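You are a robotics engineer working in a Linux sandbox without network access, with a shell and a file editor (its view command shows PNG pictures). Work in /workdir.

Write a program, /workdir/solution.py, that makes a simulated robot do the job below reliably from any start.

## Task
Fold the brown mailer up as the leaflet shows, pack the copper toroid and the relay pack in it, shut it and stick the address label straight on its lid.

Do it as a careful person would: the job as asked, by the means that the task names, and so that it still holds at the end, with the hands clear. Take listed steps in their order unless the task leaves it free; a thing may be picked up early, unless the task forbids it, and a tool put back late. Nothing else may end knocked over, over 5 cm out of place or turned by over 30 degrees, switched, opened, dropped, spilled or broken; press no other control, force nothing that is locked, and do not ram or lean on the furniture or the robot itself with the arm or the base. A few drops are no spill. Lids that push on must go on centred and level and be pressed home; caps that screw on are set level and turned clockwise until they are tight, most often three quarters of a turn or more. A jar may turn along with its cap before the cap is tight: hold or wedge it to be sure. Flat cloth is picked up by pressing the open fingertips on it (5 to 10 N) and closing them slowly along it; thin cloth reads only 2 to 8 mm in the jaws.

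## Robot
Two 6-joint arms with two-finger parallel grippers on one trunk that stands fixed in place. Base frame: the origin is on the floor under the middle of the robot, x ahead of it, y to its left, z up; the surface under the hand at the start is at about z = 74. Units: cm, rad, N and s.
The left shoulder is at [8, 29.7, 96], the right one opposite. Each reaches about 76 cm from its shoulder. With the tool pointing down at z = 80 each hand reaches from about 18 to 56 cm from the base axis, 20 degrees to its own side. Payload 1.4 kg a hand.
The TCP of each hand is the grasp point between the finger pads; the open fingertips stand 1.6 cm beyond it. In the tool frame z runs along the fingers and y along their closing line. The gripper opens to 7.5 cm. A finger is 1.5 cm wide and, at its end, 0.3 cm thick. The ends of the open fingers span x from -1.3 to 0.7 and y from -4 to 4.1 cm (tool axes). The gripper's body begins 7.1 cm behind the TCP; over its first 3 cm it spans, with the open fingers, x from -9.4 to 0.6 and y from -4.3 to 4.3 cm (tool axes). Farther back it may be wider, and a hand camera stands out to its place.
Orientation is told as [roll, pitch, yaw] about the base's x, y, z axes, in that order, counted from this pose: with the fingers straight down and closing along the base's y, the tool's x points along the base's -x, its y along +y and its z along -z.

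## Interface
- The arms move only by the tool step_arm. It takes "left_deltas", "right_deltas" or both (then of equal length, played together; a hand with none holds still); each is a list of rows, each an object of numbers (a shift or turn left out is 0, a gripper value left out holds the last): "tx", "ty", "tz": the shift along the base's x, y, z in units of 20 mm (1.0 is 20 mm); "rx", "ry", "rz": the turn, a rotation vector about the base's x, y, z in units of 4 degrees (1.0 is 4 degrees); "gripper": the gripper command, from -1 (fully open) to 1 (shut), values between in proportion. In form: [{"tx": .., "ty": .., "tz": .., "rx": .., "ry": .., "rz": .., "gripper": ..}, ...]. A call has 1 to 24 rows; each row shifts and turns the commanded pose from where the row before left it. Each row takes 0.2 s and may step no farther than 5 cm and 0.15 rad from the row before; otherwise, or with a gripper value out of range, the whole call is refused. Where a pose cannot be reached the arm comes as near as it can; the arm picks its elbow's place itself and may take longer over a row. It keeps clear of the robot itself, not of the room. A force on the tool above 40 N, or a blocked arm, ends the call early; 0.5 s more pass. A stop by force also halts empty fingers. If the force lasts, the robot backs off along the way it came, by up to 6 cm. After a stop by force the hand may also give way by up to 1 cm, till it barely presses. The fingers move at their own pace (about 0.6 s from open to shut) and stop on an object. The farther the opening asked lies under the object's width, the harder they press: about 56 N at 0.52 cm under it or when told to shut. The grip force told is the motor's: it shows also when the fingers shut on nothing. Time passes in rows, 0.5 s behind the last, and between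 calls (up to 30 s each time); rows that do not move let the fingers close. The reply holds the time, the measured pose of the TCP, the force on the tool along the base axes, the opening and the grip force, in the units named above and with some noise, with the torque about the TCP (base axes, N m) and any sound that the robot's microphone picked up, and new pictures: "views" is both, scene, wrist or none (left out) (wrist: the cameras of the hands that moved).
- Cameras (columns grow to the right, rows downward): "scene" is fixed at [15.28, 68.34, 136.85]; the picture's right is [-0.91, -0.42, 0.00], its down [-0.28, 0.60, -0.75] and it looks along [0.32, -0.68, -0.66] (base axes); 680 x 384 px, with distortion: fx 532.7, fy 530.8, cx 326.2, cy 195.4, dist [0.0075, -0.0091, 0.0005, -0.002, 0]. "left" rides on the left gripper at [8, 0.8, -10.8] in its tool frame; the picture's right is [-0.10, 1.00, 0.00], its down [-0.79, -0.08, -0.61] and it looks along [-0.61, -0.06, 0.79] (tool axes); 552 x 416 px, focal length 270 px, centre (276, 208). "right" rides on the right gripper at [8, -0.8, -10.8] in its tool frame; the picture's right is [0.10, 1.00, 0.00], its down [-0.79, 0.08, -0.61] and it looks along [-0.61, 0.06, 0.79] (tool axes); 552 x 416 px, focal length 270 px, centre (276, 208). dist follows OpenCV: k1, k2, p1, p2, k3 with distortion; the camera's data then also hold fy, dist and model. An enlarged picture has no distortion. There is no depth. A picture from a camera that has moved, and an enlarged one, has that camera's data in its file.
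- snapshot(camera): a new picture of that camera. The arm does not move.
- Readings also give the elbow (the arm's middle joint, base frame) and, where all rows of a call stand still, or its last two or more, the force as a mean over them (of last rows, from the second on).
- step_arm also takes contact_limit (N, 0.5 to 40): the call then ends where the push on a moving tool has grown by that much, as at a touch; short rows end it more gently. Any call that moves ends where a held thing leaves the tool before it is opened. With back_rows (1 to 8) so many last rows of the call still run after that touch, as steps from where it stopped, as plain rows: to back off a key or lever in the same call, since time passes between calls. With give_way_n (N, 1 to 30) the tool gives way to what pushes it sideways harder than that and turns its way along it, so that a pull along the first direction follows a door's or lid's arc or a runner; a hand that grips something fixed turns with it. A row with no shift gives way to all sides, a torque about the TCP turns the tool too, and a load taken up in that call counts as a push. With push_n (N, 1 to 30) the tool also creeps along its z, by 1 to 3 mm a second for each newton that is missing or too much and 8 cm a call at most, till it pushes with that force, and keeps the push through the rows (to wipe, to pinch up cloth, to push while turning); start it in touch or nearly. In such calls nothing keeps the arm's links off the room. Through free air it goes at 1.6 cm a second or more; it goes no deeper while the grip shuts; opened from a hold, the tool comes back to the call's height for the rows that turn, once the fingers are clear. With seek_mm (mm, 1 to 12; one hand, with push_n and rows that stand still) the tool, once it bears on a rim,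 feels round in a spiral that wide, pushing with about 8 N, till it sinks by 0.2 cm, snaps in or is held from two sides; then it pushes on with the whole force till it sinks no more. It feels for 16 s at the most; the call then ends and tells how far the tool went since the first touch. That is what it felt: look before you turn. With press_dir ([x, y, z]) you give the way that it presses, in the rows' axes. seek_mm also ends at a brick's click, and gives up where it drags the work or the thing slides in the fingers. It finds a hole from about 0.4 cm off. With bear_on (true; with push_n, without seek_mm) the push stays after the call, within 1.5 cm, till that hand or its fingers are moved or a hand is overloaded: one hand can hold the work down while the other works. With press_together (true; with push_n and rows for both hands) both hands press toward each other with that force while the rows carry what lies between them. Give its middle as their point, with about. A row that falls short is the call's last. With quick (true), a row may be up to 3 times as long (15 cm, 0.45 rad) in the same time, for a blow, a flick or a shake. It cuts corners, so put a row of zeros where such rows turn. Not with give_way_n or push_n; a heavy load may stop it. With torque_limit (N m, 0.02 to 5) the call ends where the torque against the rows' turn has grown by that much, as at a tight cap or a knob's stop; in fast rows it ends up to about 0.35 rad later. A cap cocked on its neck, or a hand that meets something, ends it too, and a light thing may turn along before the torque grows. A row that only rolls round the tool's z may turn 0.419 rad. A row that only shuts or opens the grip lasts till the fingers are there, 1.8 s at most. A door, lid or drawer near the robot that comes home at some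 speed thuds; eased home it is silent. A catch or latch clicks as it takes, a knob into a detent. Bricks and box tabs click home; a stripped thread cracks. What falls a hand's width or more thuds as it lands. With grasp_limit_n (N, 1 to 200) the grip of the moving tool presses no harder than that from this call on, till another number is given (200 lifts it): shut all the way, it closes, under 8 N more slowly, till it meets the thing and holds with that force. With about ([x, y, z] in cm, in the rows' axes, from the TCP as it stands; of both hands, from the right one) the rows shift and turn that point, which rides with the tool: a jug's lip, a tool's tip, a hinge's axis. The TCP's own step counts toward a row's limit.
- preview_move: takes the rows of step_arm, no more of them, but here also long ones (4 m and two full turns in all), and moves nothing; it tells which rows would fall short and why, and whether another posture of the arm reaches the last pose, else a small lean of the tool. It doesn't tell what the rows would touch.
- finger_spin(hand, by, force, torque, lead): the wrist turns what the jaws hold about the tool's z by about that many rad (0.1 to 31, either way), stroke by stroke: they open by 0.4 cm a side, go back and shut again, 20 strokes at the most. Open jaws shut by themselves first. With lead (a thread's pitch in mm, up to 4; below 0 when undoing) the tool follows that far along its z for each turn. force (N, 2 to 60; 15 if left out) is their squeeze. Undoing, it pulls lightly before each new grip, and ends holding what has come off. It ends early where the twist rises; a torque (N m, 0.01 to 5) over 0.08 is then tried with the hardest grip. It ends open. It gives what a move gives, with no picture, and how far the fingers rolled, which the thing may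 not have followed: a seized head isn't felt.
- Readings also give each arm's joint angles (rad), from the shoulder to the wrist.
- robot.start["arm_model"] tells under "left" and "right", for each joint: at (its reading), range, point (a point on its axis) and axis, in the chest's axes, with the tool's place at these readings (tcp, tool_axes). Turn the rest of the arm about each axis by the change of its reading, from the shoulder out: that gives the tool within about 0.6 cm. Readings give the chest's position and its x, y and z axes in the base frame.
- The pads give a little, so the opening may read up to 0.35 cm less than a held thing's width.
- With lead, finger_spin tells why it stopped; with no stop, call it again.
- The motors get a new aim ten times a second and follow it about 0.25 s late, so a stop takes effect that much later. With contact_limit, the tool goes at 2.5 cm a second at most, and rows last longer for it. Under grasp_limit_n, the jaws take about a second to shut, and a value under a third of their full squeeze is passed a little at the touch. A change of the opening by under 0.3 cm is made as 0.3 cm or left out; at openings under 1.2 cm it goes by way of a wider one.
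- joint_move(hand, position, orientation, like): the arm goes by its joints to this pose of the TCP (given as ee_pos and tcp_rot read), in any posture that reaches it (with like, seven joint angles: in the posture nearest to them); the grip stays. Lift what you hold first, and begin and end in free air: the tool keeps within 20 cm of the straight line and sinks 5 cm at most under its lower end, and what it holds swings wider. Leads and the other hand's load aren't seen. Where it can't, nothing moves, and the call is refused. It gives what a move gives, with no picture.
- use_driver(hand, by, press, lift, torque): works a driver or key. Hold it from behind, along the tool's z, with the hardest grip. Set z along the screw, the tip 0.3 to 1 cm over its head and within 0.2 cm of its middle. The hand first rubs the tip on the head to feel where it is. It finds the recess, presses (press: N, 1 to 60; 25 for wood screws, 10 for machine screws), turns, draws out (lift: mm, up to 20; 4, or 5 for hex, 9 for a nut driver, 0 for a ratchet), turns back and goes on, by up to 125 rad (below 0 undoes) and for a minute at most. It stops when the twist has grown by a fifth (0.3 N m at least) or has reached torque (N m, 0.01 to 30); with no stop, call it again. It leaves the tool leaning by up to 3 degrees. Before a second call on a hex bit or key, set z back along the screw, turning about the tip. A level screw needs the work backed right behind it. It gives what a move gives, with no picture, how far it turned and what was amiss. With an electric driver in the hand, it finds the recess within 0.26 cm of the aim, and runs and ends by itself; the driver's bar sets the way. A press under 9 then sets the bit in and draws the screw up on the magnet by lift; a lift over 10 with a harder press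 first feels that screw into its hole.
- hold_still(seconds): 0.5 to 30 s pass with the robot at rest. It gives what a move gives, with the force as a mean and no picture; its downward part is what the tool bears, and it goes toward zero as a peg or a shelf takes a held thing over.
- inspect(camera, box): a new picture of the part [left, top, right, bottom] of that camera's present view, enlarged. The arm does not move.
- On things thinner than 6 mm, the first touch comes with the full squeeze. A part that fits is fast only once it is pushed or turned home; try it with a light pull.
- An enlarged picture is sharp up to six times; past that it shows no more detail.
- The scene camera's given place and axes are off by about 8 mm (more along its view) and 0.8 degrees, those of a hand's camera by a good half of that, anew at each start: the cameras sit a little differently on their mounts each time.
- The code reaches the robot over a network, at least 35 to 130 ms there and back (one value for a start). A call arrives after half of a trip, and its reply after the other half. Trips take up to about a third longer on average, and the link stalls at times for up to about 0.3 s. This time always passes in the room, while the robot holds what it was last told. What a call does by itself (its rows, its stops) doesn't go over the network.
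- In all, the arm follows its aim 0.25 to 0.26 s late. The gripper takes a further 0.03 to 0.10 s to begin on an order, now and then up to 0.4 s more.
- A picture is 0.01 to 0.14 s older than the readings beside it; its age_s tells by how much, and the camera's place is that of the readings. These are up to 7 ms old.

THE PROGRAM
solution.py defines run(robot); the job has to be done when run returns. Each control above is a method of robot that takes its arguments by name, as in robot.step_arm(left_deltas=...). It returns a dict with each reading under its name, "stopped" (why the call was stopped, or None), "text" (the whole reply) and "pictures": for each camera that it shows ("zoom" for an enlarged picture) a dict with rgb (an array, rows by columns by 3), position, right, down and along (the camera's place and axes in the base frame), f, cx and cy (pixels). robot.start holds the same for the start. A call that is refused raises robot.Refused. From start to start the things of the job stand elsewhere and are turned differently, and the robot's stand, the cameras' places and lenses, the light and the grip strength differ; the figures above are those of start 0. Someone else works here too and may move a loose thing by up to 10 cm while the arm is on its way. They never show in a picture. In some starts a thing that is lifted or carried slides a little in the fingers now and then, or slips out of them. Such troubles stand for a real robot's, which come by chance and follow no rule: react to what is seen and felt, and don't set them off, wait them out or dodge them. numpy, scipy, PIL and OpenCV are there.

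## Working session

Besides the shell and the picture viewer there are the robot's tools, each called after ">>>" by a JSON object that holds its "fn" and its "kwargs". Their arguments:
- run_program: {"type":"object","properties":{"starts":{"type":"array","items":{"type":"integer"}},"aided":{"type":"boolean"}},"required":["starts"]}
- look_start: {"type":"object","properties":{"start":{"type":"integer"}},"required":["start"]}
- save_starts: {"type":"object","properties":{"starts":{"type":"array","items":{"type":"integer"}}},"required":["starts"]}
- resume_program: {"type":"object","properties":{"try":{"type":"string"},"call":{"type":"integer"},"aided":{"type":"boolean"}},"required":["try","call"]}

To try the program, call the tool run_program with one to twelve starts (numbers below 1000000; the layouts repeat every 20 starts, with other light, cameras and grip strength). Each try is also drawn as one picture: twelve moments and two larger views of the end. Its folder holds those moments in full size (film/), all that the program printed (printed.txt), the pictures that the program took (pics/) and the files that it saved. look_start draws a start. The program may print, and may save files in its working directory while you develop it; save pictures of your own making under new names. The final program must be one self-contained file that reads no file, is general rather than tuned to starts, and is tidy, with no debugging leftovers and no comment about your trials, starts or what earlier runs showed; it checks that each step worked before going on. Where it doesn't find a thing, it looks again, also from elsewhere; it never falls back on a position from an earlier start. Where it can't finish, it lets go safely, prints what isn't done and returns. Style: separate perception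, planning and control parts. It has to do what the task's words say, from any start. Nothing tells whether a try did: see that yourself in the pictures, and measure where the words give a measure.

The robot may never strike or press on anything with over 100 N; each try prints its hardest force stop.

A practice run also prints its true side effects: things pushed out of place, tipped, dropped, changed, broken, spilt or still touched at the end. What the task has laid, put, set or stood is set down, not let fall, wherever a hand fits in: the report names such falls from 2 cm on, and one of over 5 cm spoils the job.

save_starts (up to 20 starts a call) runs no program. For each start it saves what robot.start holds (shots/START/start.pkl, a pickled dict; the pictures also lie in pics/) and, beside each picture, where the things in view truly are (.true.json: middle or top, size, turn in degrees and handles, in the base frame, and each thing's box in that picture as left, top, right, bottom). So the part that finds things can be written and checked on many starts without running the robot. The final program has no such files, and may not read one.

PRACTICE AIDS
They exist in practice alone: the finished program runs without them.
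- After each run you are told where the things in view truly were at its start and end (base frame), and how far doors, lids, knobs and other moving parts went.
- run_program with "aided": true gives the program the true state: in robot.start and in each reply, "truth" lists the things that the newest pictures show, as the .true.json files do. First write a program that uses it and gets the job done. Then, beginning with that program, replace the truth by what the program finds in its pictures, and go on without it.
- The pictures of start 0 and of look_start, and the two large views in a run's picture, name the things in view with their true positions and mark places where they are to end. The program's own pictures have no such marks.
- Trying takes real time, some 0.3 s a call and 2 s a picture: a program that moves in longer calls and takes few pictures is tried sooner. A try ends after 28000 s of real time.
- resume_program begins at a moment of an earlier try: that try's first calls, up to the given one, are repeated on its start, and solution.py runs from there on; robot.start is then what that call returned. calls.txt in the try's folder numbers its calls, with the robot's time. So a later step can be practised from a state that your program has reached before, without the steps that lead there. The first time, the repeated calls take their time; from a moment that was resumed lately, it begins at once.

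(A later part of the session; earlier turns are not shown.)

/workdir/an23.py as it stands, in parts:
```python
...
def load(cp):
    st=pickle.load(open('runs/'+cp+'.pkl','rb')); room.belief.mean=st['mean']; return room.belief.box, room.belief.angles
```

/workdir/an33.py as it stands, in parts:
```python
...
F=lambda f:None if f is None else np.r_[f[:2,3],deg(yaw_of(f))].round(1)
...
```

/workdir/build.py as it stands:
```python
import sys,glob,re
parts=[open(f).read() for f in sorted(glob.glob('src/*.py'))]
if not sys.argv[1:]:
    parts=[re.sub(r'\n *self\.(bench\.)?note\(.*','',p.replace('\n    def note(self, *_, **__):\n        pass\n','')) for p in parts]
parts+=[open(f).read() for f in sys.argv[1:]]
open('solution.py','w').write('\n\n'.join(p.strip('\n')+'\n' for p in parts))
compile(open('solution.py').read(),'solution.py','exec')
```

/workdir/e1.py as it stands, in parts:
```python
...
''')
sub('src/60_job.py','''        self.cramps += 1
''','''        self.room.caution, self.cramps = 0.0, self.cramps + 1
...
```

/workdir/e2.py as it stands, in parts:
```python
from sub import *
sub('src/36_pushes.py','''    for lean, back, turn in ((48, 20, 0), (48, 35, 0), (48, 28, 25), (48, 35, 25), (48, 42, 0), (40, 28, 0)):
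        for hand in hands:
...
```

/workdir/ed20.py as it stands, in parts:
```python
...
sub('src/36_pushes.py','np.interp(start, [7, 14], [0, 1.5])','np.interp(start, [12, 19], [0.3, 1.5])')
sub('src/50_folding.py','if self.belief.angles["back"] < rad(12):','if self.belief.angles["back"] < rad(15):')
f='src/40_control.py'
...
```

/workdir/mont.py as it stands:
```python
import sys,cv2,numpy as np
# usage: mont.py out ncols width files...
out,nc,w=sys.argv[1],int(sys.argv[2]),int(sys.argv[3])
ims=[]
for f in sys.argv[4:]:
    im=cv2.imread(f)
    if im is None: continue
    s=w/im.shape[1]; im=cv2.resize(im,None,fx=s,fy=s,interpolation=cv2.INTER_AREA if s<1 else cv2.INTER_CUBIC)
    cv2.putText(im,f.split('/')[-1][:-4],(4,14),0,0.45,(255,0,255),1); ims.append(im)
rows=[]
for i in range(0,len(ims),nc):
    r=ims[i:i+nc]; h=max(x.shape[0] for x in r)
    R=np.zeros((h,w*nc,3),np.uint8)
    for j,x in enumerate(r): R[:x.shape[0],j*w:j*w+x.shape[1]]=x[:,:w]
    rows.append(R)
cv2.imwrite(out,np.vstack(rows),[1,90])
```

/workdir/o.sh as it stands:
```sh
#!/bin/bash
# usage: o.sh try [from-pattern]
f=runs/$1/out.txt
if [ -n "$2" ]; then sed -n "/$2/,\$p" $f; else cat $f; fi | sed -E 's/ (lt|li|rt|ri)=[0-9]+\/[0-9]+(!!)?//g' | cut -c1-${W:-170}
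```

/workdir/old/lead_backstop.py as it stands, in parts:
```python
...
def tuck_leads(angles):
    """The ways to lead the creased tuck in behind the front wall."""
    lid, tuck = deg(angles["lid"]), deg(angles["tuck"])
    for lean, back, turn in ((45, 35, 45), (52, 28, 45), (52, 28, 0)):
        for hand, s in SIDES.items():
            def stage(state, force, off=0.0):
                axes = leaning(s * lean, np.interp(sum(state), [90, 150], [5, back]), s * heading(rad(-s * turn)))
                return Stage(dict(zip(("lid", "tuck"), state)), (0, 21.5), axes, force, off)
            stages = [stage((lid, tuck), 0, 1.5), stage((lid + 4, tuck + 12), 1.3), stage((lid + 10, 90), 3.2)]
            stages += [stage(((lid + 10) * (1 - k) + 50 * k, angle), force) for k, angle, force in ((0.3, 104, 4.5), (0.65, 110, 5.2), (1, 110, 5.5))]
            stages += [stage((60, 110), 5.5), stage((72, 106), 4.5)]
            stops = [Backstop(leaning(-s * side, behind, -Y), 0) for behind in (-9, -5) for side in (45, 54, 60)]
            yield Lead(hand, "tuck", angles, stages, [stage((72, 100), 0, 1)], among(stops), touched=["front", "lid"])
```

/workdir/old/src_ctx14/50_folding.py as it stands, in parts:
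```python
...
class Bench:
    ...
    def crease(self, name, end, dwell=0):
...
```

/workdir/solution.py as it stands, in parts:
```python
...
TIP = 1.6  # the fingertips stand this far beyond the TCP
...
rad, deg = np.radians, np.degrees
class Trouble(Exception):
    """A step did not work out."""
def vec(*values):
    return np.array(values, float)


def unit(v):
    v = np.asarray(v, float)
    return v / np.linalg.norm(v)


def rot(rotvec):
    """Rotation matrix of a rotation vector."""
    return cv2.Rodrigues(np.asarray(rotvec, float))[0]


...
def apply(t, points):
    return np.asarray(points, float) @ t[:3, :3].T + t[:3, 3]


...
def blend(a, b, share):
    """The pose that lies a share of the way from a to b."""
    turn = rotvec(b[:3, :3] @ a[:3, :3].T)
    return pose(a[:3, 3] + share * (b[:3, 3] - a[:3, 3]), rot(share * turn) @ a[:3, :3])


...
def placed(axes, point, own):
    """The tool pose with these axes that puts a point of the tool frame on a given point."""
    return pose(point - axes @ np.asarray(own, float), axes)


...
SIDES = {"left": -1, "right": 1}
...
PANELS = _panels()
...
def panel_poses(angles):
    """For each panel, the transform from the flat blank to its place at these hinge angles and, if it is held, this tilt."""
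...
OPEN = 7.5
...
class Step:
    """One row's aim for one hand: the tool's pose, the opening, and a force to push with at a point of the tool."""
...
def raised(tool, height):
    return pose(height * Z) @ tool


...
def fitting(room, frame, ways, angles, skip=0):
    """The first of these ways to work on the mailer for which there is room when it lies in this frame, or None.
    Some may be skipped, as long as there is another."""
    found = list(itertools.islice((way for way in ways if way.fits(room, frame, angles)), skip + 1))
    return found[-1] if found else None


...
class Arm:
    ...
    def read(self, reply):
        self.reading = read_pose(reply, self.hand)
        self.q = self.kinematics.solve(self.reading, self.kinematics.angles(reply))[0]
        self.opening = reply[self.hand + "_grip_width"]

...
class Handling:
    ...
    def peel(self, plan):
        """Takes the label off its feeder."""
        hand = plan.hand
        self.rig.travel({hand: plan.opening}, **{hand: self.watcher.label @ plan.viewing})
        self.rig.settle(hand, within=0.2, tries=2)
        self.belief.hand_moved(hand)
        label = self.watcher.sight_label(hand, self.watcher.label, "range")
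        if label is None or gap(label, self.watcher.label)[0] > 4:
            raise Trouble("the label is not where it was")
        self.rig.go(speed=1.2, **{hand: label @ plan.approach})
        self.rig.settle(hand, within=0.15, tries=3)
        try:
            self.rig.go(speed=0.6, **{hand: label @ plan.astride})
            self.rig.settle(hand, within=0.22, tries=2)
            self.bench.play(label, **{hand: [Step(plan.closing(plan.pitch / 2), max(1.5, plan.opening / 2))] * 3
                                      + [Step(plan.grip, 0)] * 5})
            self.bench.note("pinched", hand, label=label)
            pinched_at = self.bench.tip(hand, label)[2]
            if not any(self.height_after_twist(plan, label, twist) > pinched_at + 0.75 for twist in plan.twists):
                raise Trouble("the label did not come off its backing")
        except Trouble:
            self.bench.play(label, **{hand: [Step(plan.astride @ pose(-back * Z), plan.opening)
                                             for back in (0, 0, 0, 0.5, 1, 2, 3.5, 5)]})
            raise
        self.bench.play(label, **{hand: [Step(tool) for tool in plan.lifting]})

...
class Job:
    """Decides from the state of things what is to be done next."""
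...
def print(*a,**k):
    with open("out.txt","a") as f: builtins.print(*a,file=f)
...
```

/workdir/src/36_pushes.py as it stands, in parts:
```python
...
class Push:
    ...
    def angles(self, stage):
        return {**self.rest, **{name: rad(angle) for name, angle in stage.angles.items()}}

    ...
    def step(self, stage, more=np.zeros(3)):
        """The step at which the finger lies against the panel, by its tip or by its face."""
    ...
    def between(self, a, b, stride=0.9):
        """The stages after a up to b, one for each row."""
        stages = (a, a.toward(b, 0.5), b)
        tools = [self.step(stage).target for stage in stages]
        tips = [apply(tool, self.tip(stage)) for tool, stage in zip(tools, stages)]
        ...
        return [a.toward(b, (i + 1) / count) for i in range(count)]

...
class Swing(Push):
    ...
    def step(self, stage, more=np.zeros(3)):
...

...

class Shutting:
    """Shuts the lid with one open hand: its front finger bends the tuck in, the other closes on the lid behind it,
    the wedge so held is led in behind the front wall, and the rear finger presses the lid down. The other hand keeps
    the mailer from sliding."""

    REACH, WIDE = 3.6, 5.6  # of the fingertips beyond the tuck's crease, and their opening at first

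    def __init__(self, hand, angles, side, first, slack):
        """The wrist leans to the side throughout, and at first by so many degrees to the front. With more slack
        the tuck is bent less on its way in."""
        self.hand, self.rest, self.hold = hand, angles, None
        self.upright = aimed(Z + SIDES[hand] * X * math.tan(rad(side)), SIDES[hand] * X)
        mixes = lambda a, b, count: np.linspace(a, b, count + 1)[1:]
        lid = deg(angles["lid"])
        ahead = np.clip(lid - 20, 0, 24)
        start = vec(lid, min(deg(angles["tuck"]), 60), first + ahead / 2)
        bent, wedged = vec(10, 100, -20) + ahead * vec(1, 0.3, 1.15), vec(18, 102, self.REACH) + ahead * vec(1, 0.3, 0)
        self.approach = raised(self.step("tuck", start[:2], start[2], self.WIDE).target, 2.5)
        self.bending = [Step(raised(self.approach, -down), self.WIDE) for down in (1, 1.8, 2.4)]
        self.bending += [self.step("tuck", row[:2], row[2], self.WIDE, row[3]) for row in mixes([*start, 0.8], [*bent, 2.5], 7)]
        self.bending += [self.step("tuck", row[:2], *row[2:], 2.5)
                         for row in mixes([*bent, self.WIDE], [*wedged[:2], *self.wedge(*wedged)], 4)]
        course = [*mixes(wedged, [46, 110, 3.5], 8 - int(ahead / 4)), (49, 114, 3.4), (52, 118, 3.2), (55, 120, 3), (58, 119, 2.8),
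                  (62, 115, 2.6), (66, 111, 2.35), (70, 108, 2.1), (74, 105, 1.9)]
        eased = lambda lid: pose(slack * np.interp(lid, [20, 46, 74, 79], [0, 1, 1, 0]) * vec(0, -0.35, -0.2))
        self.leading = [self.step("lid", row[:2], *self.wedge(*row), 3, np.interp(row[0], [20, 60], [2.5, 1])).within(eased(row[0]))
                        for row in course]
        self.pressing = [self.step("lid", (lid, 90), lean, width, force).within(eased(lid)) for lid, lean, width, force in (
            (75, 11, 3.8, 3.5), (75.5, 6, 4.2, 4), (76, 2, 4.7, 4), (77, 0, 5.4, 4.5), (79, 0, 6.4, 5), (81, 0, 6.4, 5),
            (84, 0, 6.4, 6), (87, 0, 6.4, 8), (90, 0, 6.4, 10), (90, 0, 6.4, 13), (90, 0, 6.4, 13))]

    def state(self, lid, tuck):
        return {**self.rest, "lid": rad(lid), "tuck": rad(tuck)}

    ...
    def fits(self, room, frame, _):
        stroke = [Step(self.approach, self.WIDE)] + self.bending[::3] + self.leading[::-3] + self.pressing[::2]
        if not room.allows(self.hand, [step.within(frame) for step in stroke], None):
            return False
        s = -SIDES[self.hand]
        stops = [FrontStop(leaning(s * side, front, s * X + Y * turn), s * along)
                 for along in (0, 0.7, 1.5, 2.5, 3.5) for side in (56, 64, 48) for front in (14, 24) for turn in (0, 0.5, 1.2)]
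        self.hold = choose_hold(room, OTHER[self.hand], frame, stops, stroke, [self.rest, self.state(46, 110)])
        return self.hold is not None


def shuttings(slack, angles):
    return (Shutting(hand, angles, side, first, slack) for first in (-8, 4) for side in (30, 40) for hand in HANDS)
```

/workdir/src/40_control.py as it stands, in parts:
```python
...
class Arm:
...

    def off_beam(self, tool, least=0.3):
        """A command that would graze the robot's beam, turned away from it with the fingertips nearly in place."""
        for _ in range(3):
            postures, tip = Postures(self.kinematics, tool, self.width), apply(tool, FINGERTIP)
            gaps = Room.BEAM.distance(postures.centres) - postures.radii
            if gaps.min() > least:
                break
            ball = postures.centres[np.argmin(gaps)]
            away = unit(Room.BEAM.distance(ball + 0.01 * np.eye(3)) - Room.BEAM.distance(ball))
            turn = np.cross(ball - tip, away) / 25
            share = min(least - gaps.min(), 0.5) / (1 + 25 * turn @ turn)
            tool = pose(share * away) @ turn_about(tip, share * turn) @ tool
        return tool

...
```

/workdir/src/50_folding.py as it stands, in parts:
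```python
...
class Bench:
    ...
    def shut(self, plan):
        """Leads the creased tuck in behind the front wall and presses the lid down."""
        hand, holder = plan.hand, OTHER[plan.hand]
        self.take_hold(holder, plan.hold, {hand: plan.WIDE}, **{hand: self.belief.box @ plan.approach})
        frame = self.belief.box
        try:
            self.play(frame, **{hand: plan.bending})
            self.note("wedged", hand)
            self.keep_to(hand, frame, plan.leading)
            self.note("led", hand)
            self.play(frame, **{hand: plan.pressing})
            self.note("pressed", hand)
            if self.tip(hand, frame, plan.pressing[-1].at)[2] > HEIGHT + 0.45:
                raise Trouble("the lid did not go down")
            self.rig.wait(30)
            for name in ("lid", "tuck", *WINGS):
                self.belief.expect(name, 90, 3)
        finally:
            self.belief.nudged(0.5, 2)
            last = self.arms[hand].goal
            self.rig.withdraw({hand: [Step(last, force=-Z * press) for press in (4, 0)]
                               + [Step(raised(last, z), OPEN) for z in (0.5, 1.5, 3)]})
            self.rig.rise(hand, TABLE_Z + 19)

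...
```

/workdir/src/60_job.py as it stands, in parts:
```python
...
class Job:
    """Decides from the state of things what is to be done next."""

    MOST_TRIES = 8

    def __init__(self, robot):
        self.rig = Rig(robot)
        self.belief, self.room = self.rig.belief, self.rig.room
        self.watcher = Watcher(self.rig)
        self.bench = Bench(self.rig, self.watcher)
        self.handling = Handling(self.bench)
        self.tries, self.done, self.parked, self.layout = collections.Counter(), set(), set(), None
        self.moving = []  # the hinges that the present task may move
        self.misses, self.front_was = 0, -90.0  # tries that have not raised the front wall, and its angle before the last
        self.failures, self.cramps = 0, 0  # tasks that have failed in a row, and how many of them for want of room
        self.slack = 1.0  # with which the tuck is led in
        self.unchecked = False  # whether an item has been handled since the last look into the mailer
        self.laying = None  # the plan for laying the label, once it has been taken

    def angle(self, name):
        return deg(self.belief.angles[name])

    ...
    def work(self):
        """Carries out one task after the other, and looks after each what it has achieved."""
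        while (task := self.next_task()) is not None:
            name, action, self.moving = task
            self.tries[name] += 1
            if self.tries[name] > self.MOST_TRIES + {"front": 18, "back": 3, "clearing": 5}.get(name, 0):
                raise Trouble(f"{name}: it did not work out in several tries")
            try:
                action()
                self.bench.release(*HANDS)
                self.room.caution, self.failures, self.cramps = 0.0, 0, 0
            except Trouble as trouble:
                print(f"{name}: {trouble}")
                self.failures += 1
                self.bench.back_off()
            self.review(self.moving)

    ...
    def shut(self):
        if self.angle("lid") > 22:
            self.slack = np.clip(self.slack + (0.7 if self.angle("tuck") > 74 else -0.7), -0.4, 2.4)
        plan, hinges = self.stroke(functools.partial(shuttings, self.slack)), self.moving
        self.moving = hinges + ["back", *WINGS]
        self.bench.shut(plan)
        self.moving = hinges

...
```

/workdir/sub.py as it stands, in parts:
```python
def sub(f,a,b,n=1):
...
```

```bash
cd /workdir && ./o.sh 147_start156 "TASK lid" | cut -c1-170 | head -40; for s in 203 192 208 193 195; do grep -E "^ +(wedged|kept)\[" runs/147_start$s/out.txt | cut -c1-130 | sed -n '1p;4p;6p;9p'; done; python3 mont.py v/a.jpg 3 520 runs/147_start156/s*_wedged.jpg runs/147_start156/s*_led.jpg runs/147_start156/s*_pressed.jpg runs/147_start195/s*_wedged.jpg runs/147_start195/s*_led.jpg runs/147_start203/s*_led.jpg; echo; sed -n '/TASK back call 112/,/TASK right back ear/p' runs/147_start204/out.txt | cut -c1-170 | head -50
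```

```text
TASK lid call 517 t 1269 real 1878 cpu 170
  look[521] box [ 37.3   1.1 -88.8] err [0.3 0.4 0.2]
     held[524] r tip [ 1.4 -4.7  2.6] w 0.00 f [-3.1, -0.5, 5.3]  
  look[527] box [ 37.7   1.  -88.4] err [0.3 0.3 0.6]
     wedged[528] l tip [-0.1  1.6 12.2] w 4.53 f [7.4, -1.4, 2.1]  tuck=103 front=89 lid=11 lg=90 rg=88 back=91
     kept[533] l tip [-0.3  0.4 11.5] w 4.25 f [-3.6, -0.8, 6.4] lag [-0.2  0.2 -0.3] more [-1.3  1.  -1.7] 
     kept[537] l tip [-0.3 -0.3 10.8] w 4.25 f [3.3, -3.0, 6.5] lag [-0.2  0.2 -0.2] more [-2.   1.8 -3. ] 
   [538] stopped in row 4 (left hand): the held thing left the tool; the commanded pose is now the measured one
   [540] stopped in row 3 (left hand): the held thing left the tool; the commanded pose is now the measured one
     kept[545] l tip [-0.8 -0.8  9.5] w 4.09 f [-0.2, -0.2, 0.1] lag [0.3 0.1 0.4] more [-0.   2.8 -0.7] 
     kept[549] l tip [-0.3 -0.9  9.2] w 4.06 f [-1.2, 1.4, -1.2] lag [-0.2 -0.3 -0.1] more [0.7 2.3 0.4] 
     kept[552] l tip [-0.3 -1.2  8.6] w 3.53 f [2.3, -2.7, 3.0] lag [-0.1 -0.1 -0. ] more [-0.1  1.7  0.1] 
   [553] stopped in row 3 (left hand): the held thing left the tool; the commanded pose is now the measured one
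     kept[555] l tip [-0.5 -1.5  8.1] w 3.25 f [1.4, -1.4, 5.5] lag [ 0.  -0.   0.2] more [-0.1  1.7  0.3] 
     kept[559] l tip [-0.5 -1.7  7.7] w 3.56 f [0.4, -1.0, 6.7] lag [ 0.1 -0.3 -0.1] more [ 0.3 -0.  -0.4] 
     kept[563] l tip [-0.4 -2.2  6.9] w 3.60 f [4.2, 1.9, 6.8] lag [-0.1 -0.1 -0. ] more [ 0.2 -1.7 -1.5] 
     led[563] l tip [-0.4 -2.2  6.9] w 3.60 f [4.2, 1.9, 6.8]  tuck=72 front=90 lid=76 lg=90 rg=88
     pressed[565] l tip [-0.5 -3.   6.2] w 6.39 f [-0.1, 2.0, 15.4]  tuck=49 front=90 lid=85 lg=90 rg=88 back=91
  obs[574] box [ 40.1   1.6 -81.4] err [0.4 0.5 0.6] lid=52/53 tuck=59/55 lg=90/89 rg=88/90
TASK lid call 574 t 1386 real 2064 cpu 176
The mailer is folded, packed, shut and labelled.
     wedged[617] l tip [-0.6  1.1 11.8] w 4.50 f [3.7, -0.3, 1.3]  tuck=106 lid=13 front=89 lg=89 rg=85
     kept[624] l tip [-0.6 -0.9  9.8] w 4.24 f [6.2, -1.0, 2.6] lag [ 0.1 -0.1  0.1] more [0.5 1.8 0.2] 
     kept[634] l tip [-0.5 -1.8  8.6] w 3.51 f [0.2, -0.9, 0.7] lag [-0.   0.2  0. ] more [ 0.5 -0.  -0.1] 
     kept[645] l tip [-0.5 -2.5  7.3] w 3.59 f [0.7, 3.1, 12.9] lag [-0.   0.  -0.4] more [-0.3 -0.2 -4.3] 
     wedged[571] l tip [-0.   1.5 12.1] w 4.55 f [9.6, -2.8, 2.5]  tuck=104 lid=11 front=89 lg=90 rg=87 back=91
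     kept[582] l tip [-0.5 -0.7  9.7] w 4.23 f [5.1, -4.6, 3.9] lag [ 0.1 -0.1  0.1] more [-1.6  1.9 -0.9] 
     kept[588] l tip [-0.6 -1.3  8.6] w 3.48 f [3.7, -4.4, 4.6] lag [ 0.1 -0.1 -0. ] more [-1.3  1.6 -0.8] 
     kept[596] l tip [-0.6 -2.3  7. ] w 3.60 f [-0.9, 2.4, 8.5] lag [ 0.1 -0.1 -0.2] more [-0.7  0.5 -2.2] 
     wedged[613] r tip [ 0.2  1.2 11.7] w 4.50 f [9.1, 2.1, 2.7]  tuck=107 front=89 lid=13 rg=88 lg=84 back=91
     kept[619] r tip [ 0.3 -1.   9.8] w 4.24 f [8.5, 2.0, 2.0] lag [ 0.1  0.1 -0. ] more [ 0.5  0.3 -0.2] 
     kept[625] r tip [ 0.4 -1.5  8.5] w 3.50 f [5.8, 3.2, 1.8] lag [ 0.1 -0.1 -0. ] more [ 0.8  0.2 -0.1] 
     kept[631] r tip [ 0.5 -2.3  6.8] w 3.63 f [2.2, -0.2, 7.0] lag [-0.1 -0.2 -0.1] more [ 0.5 -0.8 -0.7] 
     wedged[606] l tip [-0.2  1.2 11.8] w 4.49 f [9.3, -1.6, 2.7]  tuck=105 front=90 lid=15 lg=90 rg=88 back=91
     kept[619] l tip [-0.5 -1.3  9.6] w 4.05 f [2.5, -0.3, 6.1] lag [ 0.  -0.1 -0.1] more [-0.5  0.9 -0.6] 
     kept[625] l tip [-0.5 -2.   8.2] w 3.54 f [7.0, -3.8, 1.7] lag [ 0.  -0.2  0. ] more [-0.4  0.5 -0.5] 
     kept[634] l tip [-0.6 -2.9  6.5] w 3.50 f [3.0, 1.7, 6.2] lag [ 0.2 -0.1 -0.1] more [ 0.  -2.  -1.4] 
     wedged[580] l tip [-0.2  1.3 12. ] w 4.51 f [6.3, -1.7, 2.2]  tuck=102 lid=12 front=89 lg=89 rg=88 back=91
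     kept[589] l tip [-0.5 -1.1  9.8] w 4.20 f [6.1, -4.3, 3.1] lag [ 0.   0.2 -0. ] more [-0.8  2.1 -0.7] 
     kept[596] l tip [-0.6 -1.3  8.5] w 3.42 f [4.2, -2.3, 1.2] lag [ 0.1 -0.2  0.1] more [ 0.1  0.7 -0.4] 
     kept[602] l tip [-0.5 -2.3  7. ] w 3.49 f [2.2, 1.5, 7.2] lag [ 0.  -0.2 -0.1] more [ 0.3 -0.2 -0.8] 

TASK back call 112 t 214 real 270 cpu 42
  move [  32.4    0.2 -113.4] -> [ 30.  -3. -92.]
  look[114] box [  32.4    0.2 -113.4] err [0.3 0.5 0.6] rfe=-1/1
     held[115] l tip [-4.5 -4.5  2.8] w 0.23 f [-3.9, 1.1, 10.3]  
  obs[124] box [ 30.8  -3.1 -92.3] err [0.2 0.4 0.7] front=79/78
  move [ 30.8  -3.1 -92.3] -> [ 30.  -6. -92.]
  look[128] box [ 30.8  -3.1 -92.3] err [0.2 0.4 0.7] 
     held[129] r tip [ 3.2 -4.8  3. ] w 0.23 f [-5.5, -4.8, 9.3]  
  obs[136] box [ 29.8  -6.1 -91.2] err [0.3 0.3 0.8] front=79/79
  look[139] box [ 29.8  -6.1 -91.2] err [0.3 0.3 0.8] 
   [140] left hand out of reach, approached as far as the arm can: row 16 (row 16: the arm would meet the robot's body;
back: a move fell short
     trouble: front=84 ['fold_back', 'tilt_base', 'take_hold', 'take_down', 'play', 'play', 'play_rows', '<lambda>', '_', 'send']
  obs[151] box [ 29.8  -5.9 -91.6] err [0.3 0.3 0.4] front=79/78
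TASK back call 151 t 291 real 375 cpu 63
  look[153] box [ 29.8  -5.9 -91.6] err [0.3 0.3 0.4] 
   [154] left hand out of reach, approached as far as the arm can: row 17 (row 17: the arm would meet the robot's body;
back: a move fell short
     trouble: front=84 ['fold_back', 'tilt_base', 'take_hold', 'take_down', 'play', 'play', 'play_rows', '<lambda>', '_', 'send']
  obs[165] box [ 29.9  -5.6 -91.7] err [0.3 0.3 0.3] front=79/78
TASK back call 165 t 319 real 417 cpu 70
  move [ 29.9  -5.6 -91.7] -> [ 30.   0. -83.]
  look[168] box [ 29.9  -5.6 -91.7] err [0.3 0.3 0.3] 
     slid[170] l tip [-21.1  -1.2   0.4] w 0.00 f [3.9, -6.7, 6.8] lags [-0.9  1.6  1.3  1.8] right [-4.8 -7.2 11. ] 
     slid[171] l tip [-22.1  -2.2   0.4] w 0.00 f [4.3, -5.9, 6.2] lags [0.1 0.6 0.5 0.8] right [-4.1 -4.7  9.5] 
     slid[172] l tip [-23.9  -2.4   0.4] w 0.00 f [-0.2, -1.6, 3.9] lags [ 0.2 -1.2 -1.2 -1.2] right [-2.7 -3.8  6.9] 
  obs[178] box [ 30.8  -0.2 -83.1] err [0.2 0.3 0.9] front=79/78
  look[182] box [ 30.8  -0.2 -83. ] err [0.2 0.3 1. ] 
     held[184] r tip [ 2.8 -4.3  3.6] w 0.26 f [-3.4, -1.3, 10.9]  
  look[187] box [ 31.4   0.  -83.3] err [0.2 0.5 0.7] 
     held[188] l tip [-6.5  6.1  0.1] w 0.00 f [-1.1, -1.7, 17.9]  
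     tilted[192] r tip [2.8 0.8 8.8] w 0.26 f [-10.9, 0.3, -0.3]  
  look[201] box [ 31.3   0.6 -83.4] err [0.  1.  0.6] rt=0/2
     held[202] l tip [-13.7  -3.4   0.1] w 0.00 f [0.9, -0.3, 22.1]  
     handed[202] l tip [-13.7  -3.4   0.1] w 0.00 f [0.9, -0.3, 22.1]  front=87 back=19
  look[208] box [ 31.5   0.  -83.1] err [0.2 0.4 0.9] 
     at[210] r tip [ 5.  20.5  5.7] w 0.00 f [8.6, 2.7, -3.6] angles [28.7  8.1  1.8] lag [0.1 0.2 0.2] more [0.1 0.3 0.3] 
     at[213] r tip [ 5.4 12.2 15.1] w 0.00 f [10.6, -1.4, -0.3] angles [64.4  8.1  1.8] lag [-0.3 -0.4 -0.1] more [-0.7 -0.8  0.2] 
     at[216] r tip [ 4.9  0.6 16. ] w 0.00 f [0.8, 1.3, -3.8] angles [100.    8.1   1.8] lag [0.2 0.2 0.2] more [0.2 0.9 0.3] 
     pushed[216] r tip [ 4.9  0.6 16. ] w 0.00 f [0.8, 1.3, -3.8]  
  obs[223] box [ 31.2  -0.  -84.1] err [0.2 0.5 0.9] front=79/79
TASK back call 223 t 505 real 706 cpu 137
  move [ 31.2  -0.  -84.1] -> [ 37.5  -3.  -92. ]
  look[225] box [ 31.2  -0.  -84.1] err [0.2 0.5 0.9] 
     held[226] l tip [-3.1 -4.9  3.1] w 0.23 f [-4.8, 5.4, 9.8]  
  obs[234] box [ 37.4  -2.9 -92.4] err [0.2 0.6 0.6] ri=0/-3
  look[237] box [ 37.4  -3.  -92.4] err [0.2 0.5 0.6] 
     held[238] l tip [-12.1  -3.1  -0. ] w 0.00 f [0.2, -1.3, 20.6]  
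  look[239] box [ 37.4  -3.  -92.5] err [0.2 0.5 0.5] 
     at[241] r tip [ 4.5 12.9 14.3] w 0.00 f [11.7, -0.6, -0.7] angles [60.2  8.1  1.8] lag [ 0.2 -0.   0.1] more [ 0.2 -0.   0.2] 
```

View /workdir/v/a.jpg

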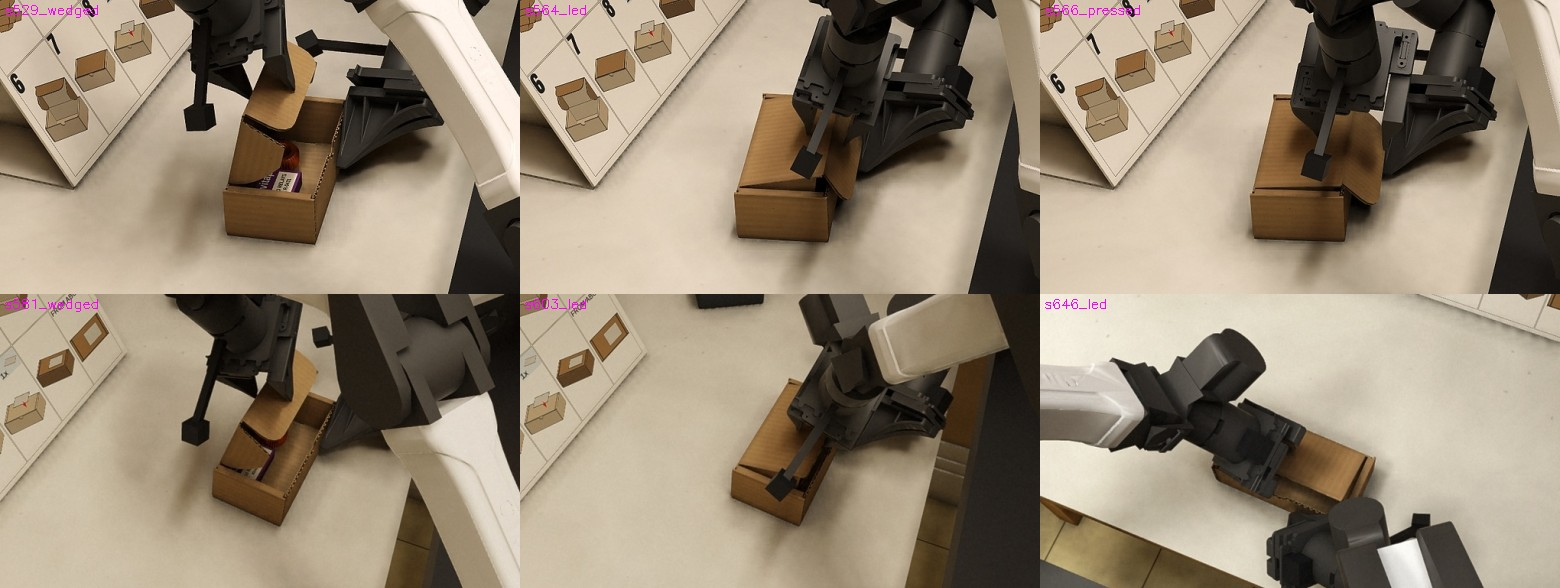

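```bash
cd /workdir && cat > e3.py <<'EOF'
from sub import *
between('src/36_pushes.py','''        mixes = lambda a, b, count: np.linspace(a, b, count + 1)[1:]
''','''        course = [*mixes(wedged''','''        lid, tuck = deg(angles["lid"]), deg(angles["tuck"])
        ahead = np.clip(lid - 20, 0, 24)
        wedged = vec(18, 102, self.REACH) + ahead * vec(1, 0.3, 0)
        entry, *bending = self.gathering(lid, tuck, wedged) if lid > 25 else self.tipping(lid, min(tuck, 60), first, wedged)
        self.opening, self.approach = entry.width, raised(entry.target, 2.5)
        self.bending = [Step(raised(self.approach, -down), self.opening) for down in (1, 1.8, 2.4)] + bending
''')
sub('src/36_pushes.py','''    def state(self, lid, tuck):
''','''    def tipping(self, lid, tuck, lean, wedged):
        """For an upright lid: the steps in which the front fingertip comes down on the tuck and bends it in."""
        start, bent = (lid, tuck, lean, 0.8), (10, 100, -20, 2.5)
        return ([self.step("tuck", row[:2], row[2], self.WIDE, row[3]) for row in [start, *mixes(start, bent, 7)]]
                + [self.step("tuck", row[:2], *row[2:], 2.5)
                   for row in mixes([*bent[:3], self.WIDE], [*wedged[:2], *self.wedge(*wedged)], 4)])

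    def gathering(self, lid, tuck, wedged):
        """For a half-shut lid: the steps in which the front finger draws the tuck in by its free edge."""
        steps = [self.astride(*row) for row in [(lid, tuck, 1.0), *mixes((lid, tuck, 0), (*wedged[:2], -0.3), 8)]]
        last, wedge = steps[-1], self.step("tuck", wedged[:2], *self.wedge(*wedged), 2.5)
        return steps + [Step(blend(last.target, wedge.target, share), last.width + share * (wedge.width - last.width),
                             share * wedge.force, wedge.at) for share in mixes(0, 1, 5)]

    def astride(self, lid, tuck, off):
        """The step with the front finger so far before the tuck's free edge, and the rear fingertip on the lid."""
        poses, (_, crease, _, corners) = panel_poses(self.state(lid, tuck)), PANELS["tuck"]
        front = apply(poses["tuck"], vec(SIDES[self.hand], corners[:, 1].max(), 0)) - vec(0, off, 0.9)
        spans = apply(poses["lid"], [(SIDES[self.hand], crease[1] - reach, 0) for reach in np.linspace(self.REACH, 0, 19)]) - front
        _, back, up = next((span for span in spans if np.linalg.norm(span) < OPEN), OPEN * unit(spans[-1]))
        tip = vec(0.6, -np.sign(self.upright[1, 1]) * math.hypot(back, up) / 2, TIP)
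        return Step(placed(rot(X * math.atan2(up, back)) @ self.upright, front, tip), math.hypot(back, up), np.zeros(3), tip)

    def state(self, lid, tuck):
''')
sub('src/36_pushes.py','''class Shutting:
''','''def mixes(start, end, count):
    """Evenly spaced values after one, up to another."""
    return np.linspace(start, end, count + 1)[1:]


class Shutting:
''')
sub('src/36_pushes.py','[Step(self.approach, self.WIDE)] + self.bending[::3]','[Step(self.approach, self.opening)] + self.bending[::3]')
sub('src/50_folding.py','{hand: plan.WIDE}','{hand: plan.opening}')
sub('src/60_job.py','self.slack = 1.0 ','self.slack = 1.4 ')
sub('src/60_job.py','(0.7 if self.angle("tuck") > 74 else -0.7), -0.4, 2.4)','(0.6 if self.angle("tuck") > 74 else -0.6), -0.4, 2.6)')
sub('src/60_job.py','''    MOST_TRIES = 8
''','''    MOST_TRIES, MOST_SECONDS = 7, 2300
''')
sub('src/60_job.py','{"front": 18, "back": 3, "clearing": 5}.get(name, 0):\n                raise Trouble(f"{name}: it did not work out in several tries")\n','{"front": 19, "back": 4, "clearing": 6}.get(name, 0):\n                raise Trouble(f"{name}: it did not work out in several tries")\n            if self.rig.reply["time"] > self.MOST_SECONDS and "label" not in self.done:\n                raise Trouble(f"{name}: the job is taking too long")\n')
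EOF
cp -r src old/src_1055; cp solution.py old/harness_147.py; python3 e3.py && python3 wrap.py src; python3 build.py && cat > an155.py <<'EOF'
exec(open('an33.py').read())
import sys
def tips(s): return apply(s.target,[[0.6,k*s.width/2,TIP] for k in(-1,1)])[:,1:].round(1).tolist()
st,R,B,places=state('147_start156',574); A=B.angles
t0=time.time(); w=fitting(R,B.box,shuttings(1.4,A),A); print('156 here',F(B.box),w and w.hand,time.time()-t0)
t0=time.time(); w2=fitting(R,st['layout']['home'],shuttings(1.4,A),A); print('156 home',F(st['layout']['home']),w2 and w2.hand,time.time()-t0)
w=w or w2 or next(shuttings(1.4,A))
for s in w.bending+w.leading[:3]: print(tips(s),round(s.width,1),end=' | ')
print()
# first-try plan unchanged?
st,R,B,places=state('147_start156',517); A=B.angles; new=next(shuttings(1.0,A))
src=open('old/harness_147.py').read(); ns=dict(globals()); exec(src[src.index('class Shutting'):src.index('def shuttings')],ns); o=ns['Shutting'](new.hand,A,30,-8,1.0)
print('same',max(np.abs(a.target-b.target).max()+abs(a.width-b.width)+(0 if a.force is None else np.abs(a.force-b.force).max()) for a,b in zip(new.bending+new.leading+new.pressing,o.bending+o.leading+o.pressing)),len(new.bending),len(o.bending),np.abs(new.approach-o.approach).max())
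f=open('runs/147_start204/beam.pkl','rb')
while 1:
    try: n,h,c,lee,t=pickle.load(f)
    except EOFError: break
    if t or lee.min()<0.5: print(n,h,lee.min().round(2),len(t),lee[-9:] if t else '')
EOF
timeout 60 python3 an155.py
```

```text
156 here [ 40.1   1.6 -81.4] left 0.17358851432800293
156 home [ 37.5   0.  -92. ] left 0.1659853458404541
[[-8.3, 9.9], [-1.1, 11.5]] 7.4 | [[-8.3, 9.1], [-1.1, 10.7]] 7.4 | [[-8.3, 8.5], [-1.1, 10.1]] 7.4 | [[-7.0, 8.1], [0.4, 9.0]] 7.4 | [[-6.6, 7.9], [0.7, 9.0]] 7.3 | [[-6.1, 7.6], [0.8, 9.1]] 7.1 | [[-5.7, 7.4], [0.8, 9.2]] 6.8 | [[-5.2, 7.2], [0.9, 9.3]] 6.5 | [[-4.7, 7.1], [1.0, 9.4]] 6.1 | [[-4.1, 6.9], [1.1, 9.5]] 5.8 | [[-3.5, 6.8], [1.2, 9.6]] 5.4 | [[-3.4, 7.3], [1.2, 9.5]] 5.2 | [[-3.4, 7.7], [1.2, 9.5]] 4.9 | [[-3.3, 8.2], [1.2, 9.5]] 4.7 | [[-3.2, 8.6], [1.2, 9.5]] 4.4 | [[-3.1, 9.1], [1.1, 9.5]] 4.2 | [[-3.5, 8.6], [0.6, 9.2]] 4.1 | [[-3.6, 8.3], [0.5, 9.0]] 4.1 | [[-3.4, 7.9], [0.3, 8.8]] 3.8 | 
same 0.0 14 14 0.0
101 left 0.3 0 
138 left 0.41 0 
140 left 0.3 1 [0.44 0.33 0.31 0.3  0.34 0.53 0.73 1.05 1.17]
154 left 0.3 1 [0.59 0.41 0.34 0.31 0.3  0.35 0.56 0.9  1.03]
```

```bash
cd /workdir && sed -i 's/def off_beam(self, tool, least=0.3)/def off_beam(self, tool, least=0.55)/' src/40_control.py && python3 build.py && python3 unused.py; for s in 200 203 193; do grep -B7 -A1 "fingers missed" runs/147_start$s/out.txt | cut -c1-140; done; grep -h astride runs/147_start*/out.txt | awk '{print $(NF-2),$NF}' | sort | uniq -c; grep -B6 -A2 "hand was stopped" runs/147_start20[34]/out.txt | cut -c1-190; ./o.sh 147_start161 "TASK label" | cut -c1-130 | head -24
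```

```text
unused [('copper', 366), ('purple', 367)]
3754 lines; longest 132 over140 0 over 120 151
  look[39] box [  30.2    9.6 -117.2] err [-0.6  0.  -0.2] 
  look[41] box [  30.2    9.6 -117.2] err [-0.6  0.  -0.2] 
  obs[45] box [  30.2    9.6 -117.2] err [-0.6  0.  -0.2] 
TASK clearing call 45 t 66 real 72 cpu 11
  item relay pack True [ 47.9  26.4 111.5] [48.2, 26.7, 74.8] -68.0
     astride[51] l tip [-23.2   8.1   0.5] w 7.50 f [-0.2, 0.8, 3.0] aside 0 dz 0.2 
     taken[55] l tip [-23.2   8.1   0.3] w 0.00 f [-8.1, 0.8, 1.2]  
clearing: the fingers missed the relay pack
     trouble:  ['clear_the_way', 'park', 'transfer']
  look[36] box [ 33.5  -6.3 -91.3] err [0.4 0.9 1.7] 
  look[38] box [ 33.5  -6.3 -91.3] err [0.4 0.9 1.7] 
  obs[42] box [ 33.5  -6.3 -91.3] err [0.4 0.9 1.7] 
TASK clearing call 42 t 66 real 71 cpu 11
  item copper toroid True [49.9  9.1  0. ] [49.9, 7.8, 74.8] 71.0
     astride[48] l tip [-15.8  16.5   0.7] w 7.45 f [-8.7, 4.5, 1.6] aside 0 dz 0.4 
     taken[52] l tip [-16.3  15.6   0.2] w 0.00 f [-0.4, 0.0, 3.6]  
clearing: the fingers missed the copper toroid
     trouble:  ['clear_the_way', 'park', 'transfer']
TASK contents call 435 t 869 real 1112 cpu 98
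  contents ['relay pack'] [(array([-2.34,  0.23,  1.11]), 0), (array([-32.31,   6.91,   0.8 ]), 0)]
  obs[441] box [ 37.8   8.2 -93.5] err [0.9 0.3 0.5] lt=85/89 li=94/89 rt=80/89!! ri=98/89!!
TASK copper toroid call 441 t 875 real 1121 cpu 99
  item copper toroid True [47.5 40.5  0. ] [46.7, 40.0, 74.8] -9.0
     astride[445] l tip [-32.9   7.9   0.7] w 7.51 f [-8.1, -1.1, 1.8] aside 0 dz 0.3 
     taken[449] l tip [-32.8   7.7   0.5] w 0.00 f [-1.8, -0.5, -3.4]  
copper toroid: the fingers missed the copper toroid
     trouble:  ['pack', 'transfer']
      3 0 -0.0
      1 0 -0.1
      5 0 0.0
     15 0 0.1
     10 0 0.2
     10 0 0.3
      1 0 0.4
      1 0 0.5
runs/147_start203/out.txt-     rolled[137] l tip [-3.3 -6.5  1. ] w 4.35 f [-5.2, 3.2, 19.8]  
runs/147_start203/out.txt-  obs[143] box [ 38.3  -0.7 -89.7] err [0.3 1.1 1.3] 
runs/147_start203/out.txt-TASK front call 143 t 237 real 254 cpu 30
runs/147_start203/out.txt-  look[145] box [ 38.3  -0.7 -89.7] err [0.3 1.1 1.3] 
runs/147_start203/out.txt-     catch[149] l tip [-3.4 -7.4  0.3] w 6.14 f [-2.1, 0.8, 20.6] attempt 2 press 18.4 squeeze 13.4 
runs/147_start203/out.txt-   [150] stopped in row 13 (left hand): the force on the tool passed its limit at 40 N (the readings are from after the
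runs/147_start203/out.txt:front: a hand was stopped
runs/147_start203/out.txt-     trouble:  ['fold_front', 'pinch', 'play', 'play', 'play_rows', '<lambda>', '_', 'send']
runs/147_start203/out.txt-  obs[158] box [ 38.5  -0.6 -89.4] err [0.3 1.1 1.6] 
--
runs/147_start204/out.txt-  obs[334] box [ 37.9 -17.8 -92.3] err [0.3 0.5 0.7] front=79/81 lbe=97/100 rbe=95/95
runs/147_start204/out.txt-TASK left front ear call 334 t 762 real 1109 cpu 174
runs/147_start204/out.txt-  look[339] box [ 37.9 -17.8 -92.4] err [0.3 0.5 0.6] lbe=97/100
runs/147_start204/out.txt-     held[340] r tip [11.9  0.3  0.4] w 0.00 f [-1.5, 1.8, 24.0]  
runs/147_start204/out.txt-  look[341] box [ 37.9 -18.  -92.4] err [0.3 0.3 0.6] lbe=97/100
runs/147_start204/out.txt-   [343] stopped in row 3 (right hand): the force on the tool passed its limit at 40 N (the readings are from after the
runs/147_start204/out.txt:left front ear: a hand was stopped
runs/147_start204/out.txt-     trouble: lfe=32 rbe=95 lbe=97 ['fold_ear', 'swing', 'play', 'play', 'play_rows', '<lambda>', '_', 'send']
runs/147_start204/out.txt-  obs[353] box [ 37.8 -17.9 -92.4] err [0.3 0.5 0.6] front=79/81 lbe=97/99 lfe=13/12 rbe=95/95
TASK label call 568 t 1303 real 1897 cpu 134
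  label right [ 36.45 -48.54  81.6  -88.54] [36.9, -48.6, 81.6] -89.0 0
  move [ 38.4   0.5 -93. ] -> [ 37.5  -9.  -67. ]
  look[575] box [ 38.3   0.5 -92.9] err [-0.2  0.   0.1] lid=91/95
     slid[577] l tip [ 3.5 -3.5  5.6] w 0.00 f [-1.7, 5.9, 8.2] lags [ 0.2 -0.8  1.   0.2] right [5.3 4.6 6.1] 
     slid[578] l tip [ 3.8 -3.3  5.6] w 0.00 f [-2.3, 5.7, 7.4] lags [-0.1 -0.5  0.2  0.2] right [-3.7 -0.3  3. ] 
  obs[583] box [ 37.5  -8.6 -71.4] err [-0.2  0.  -0.4] front=89/89 lid=91/94 lg=90/89 rg=88/90
  move [ 37.5  -8.6 -71.4] -> [ 37.5  -9.  -67. ]
  look[588] box [ 37.5  -8.6 -71.3] err [-0.2  0.  -0.3]
     slid[590] l tip [-6.2 -0.7  5.6] w 0.00 f [-1.9, 6.3, 10.0] lags [-0.3 -0.4  0.3 -0. ] right [-7.3  0.6  6.5] 
  obs[595] box [ 37.5  -8.6 -71.3] err [-0.2  0.  -0.3] front=89/89 lid=91/93 lg=90/90 rg=88/89
  move [ 37.5  -8.6 -71.3] -> [ 40.5 -15.  -76. ]
  look[600] box [ 37.5  -8.6 -71.3] err [-0.2  0.  -0.3]
     slid[602] l tip [0.5 1.6 5.5] w 0.00 f [-6.1, 7.4, 6.9] lags [ 0.2 -0.5  0.1 -0.3] right [-8.2  2.2  6.8] 
  obs[607] box [ 40.3 -14.4 -75.4] err [-0.3 -0.1 -0.4] lid=91/93 lg=90/90 rg=88/89
  label right [ 36.41 -48.35  81.78 -87.82] [36.9, -48.6, 81.6] -89.0 0
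     pinched[617] r tip [ 34.2 -14.3   8.2] w 0.00 f [4.3, -2.1, -4.4]  
     twisted[618] r tip [ 34.1 -14.4   8.6] w 0.00 f [-5.6, 0.3, 9.6]  
     tested[619] r tip [ 34.1 -14.3   9.2] w 0.00 f [0.3, 2.3, -5.5]  
  look[623] box [ 40.3 -14.4 -75.4] err [-0.3 -0.1 -0.4] tuck=88/101!!
  label left [ 41.83 -14.52  83.15 -75.3 ] [42.0, -15.2, 83.0] -72.0 39
     hovering[629] r tip [ 3.8  0.1 10.2] w 0.00 f [0.8, -1.2, 3.2] turn -0.0 pitch 37.0 seen 39.7 
     laid[630] r tip [ 3.8 -1.1  6.3] w 0.00 f [2.2, -1.3, 5.0]  
     held[634] l tip [1.6 1.4 5.5] w 0.00 f [2.1, 0.9, 13.7]  
```

```bash
cd /workdir && python3 build.py && python3 -c "
import solution as s; print('ok', s.Job.MOST_TRIES)"; grep -nE "pickle|note\(|open\(|Spy|imwrite|/workdir" solution.py | grep -v "note_item\|note_label" | head; cp solution.py old/solution_1054.py; cp -r src old/src_1054; python3 - <<'EOF'
import ast,builtins
src=open('/workdir/solution.py').read(); t=ast.parse(src)
import symtable
top=symtable.symtable(src,'s','exec'); g={s.get_name() for s in top.get_symbols() if s.is_assigned() or s.is_imported() or s.is_namespace()}|set(dir(builtins))
def walk(tb):
    for s in tb.get_symbols():
        if s.is_global() and s.is_referenced() and s.get_name() not in g: print('undefined',s.get_name(),tb.get_name())
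    for c in tb.get_children(): walk(c)
walk(top)
EOF
```

```text
ok 7
```

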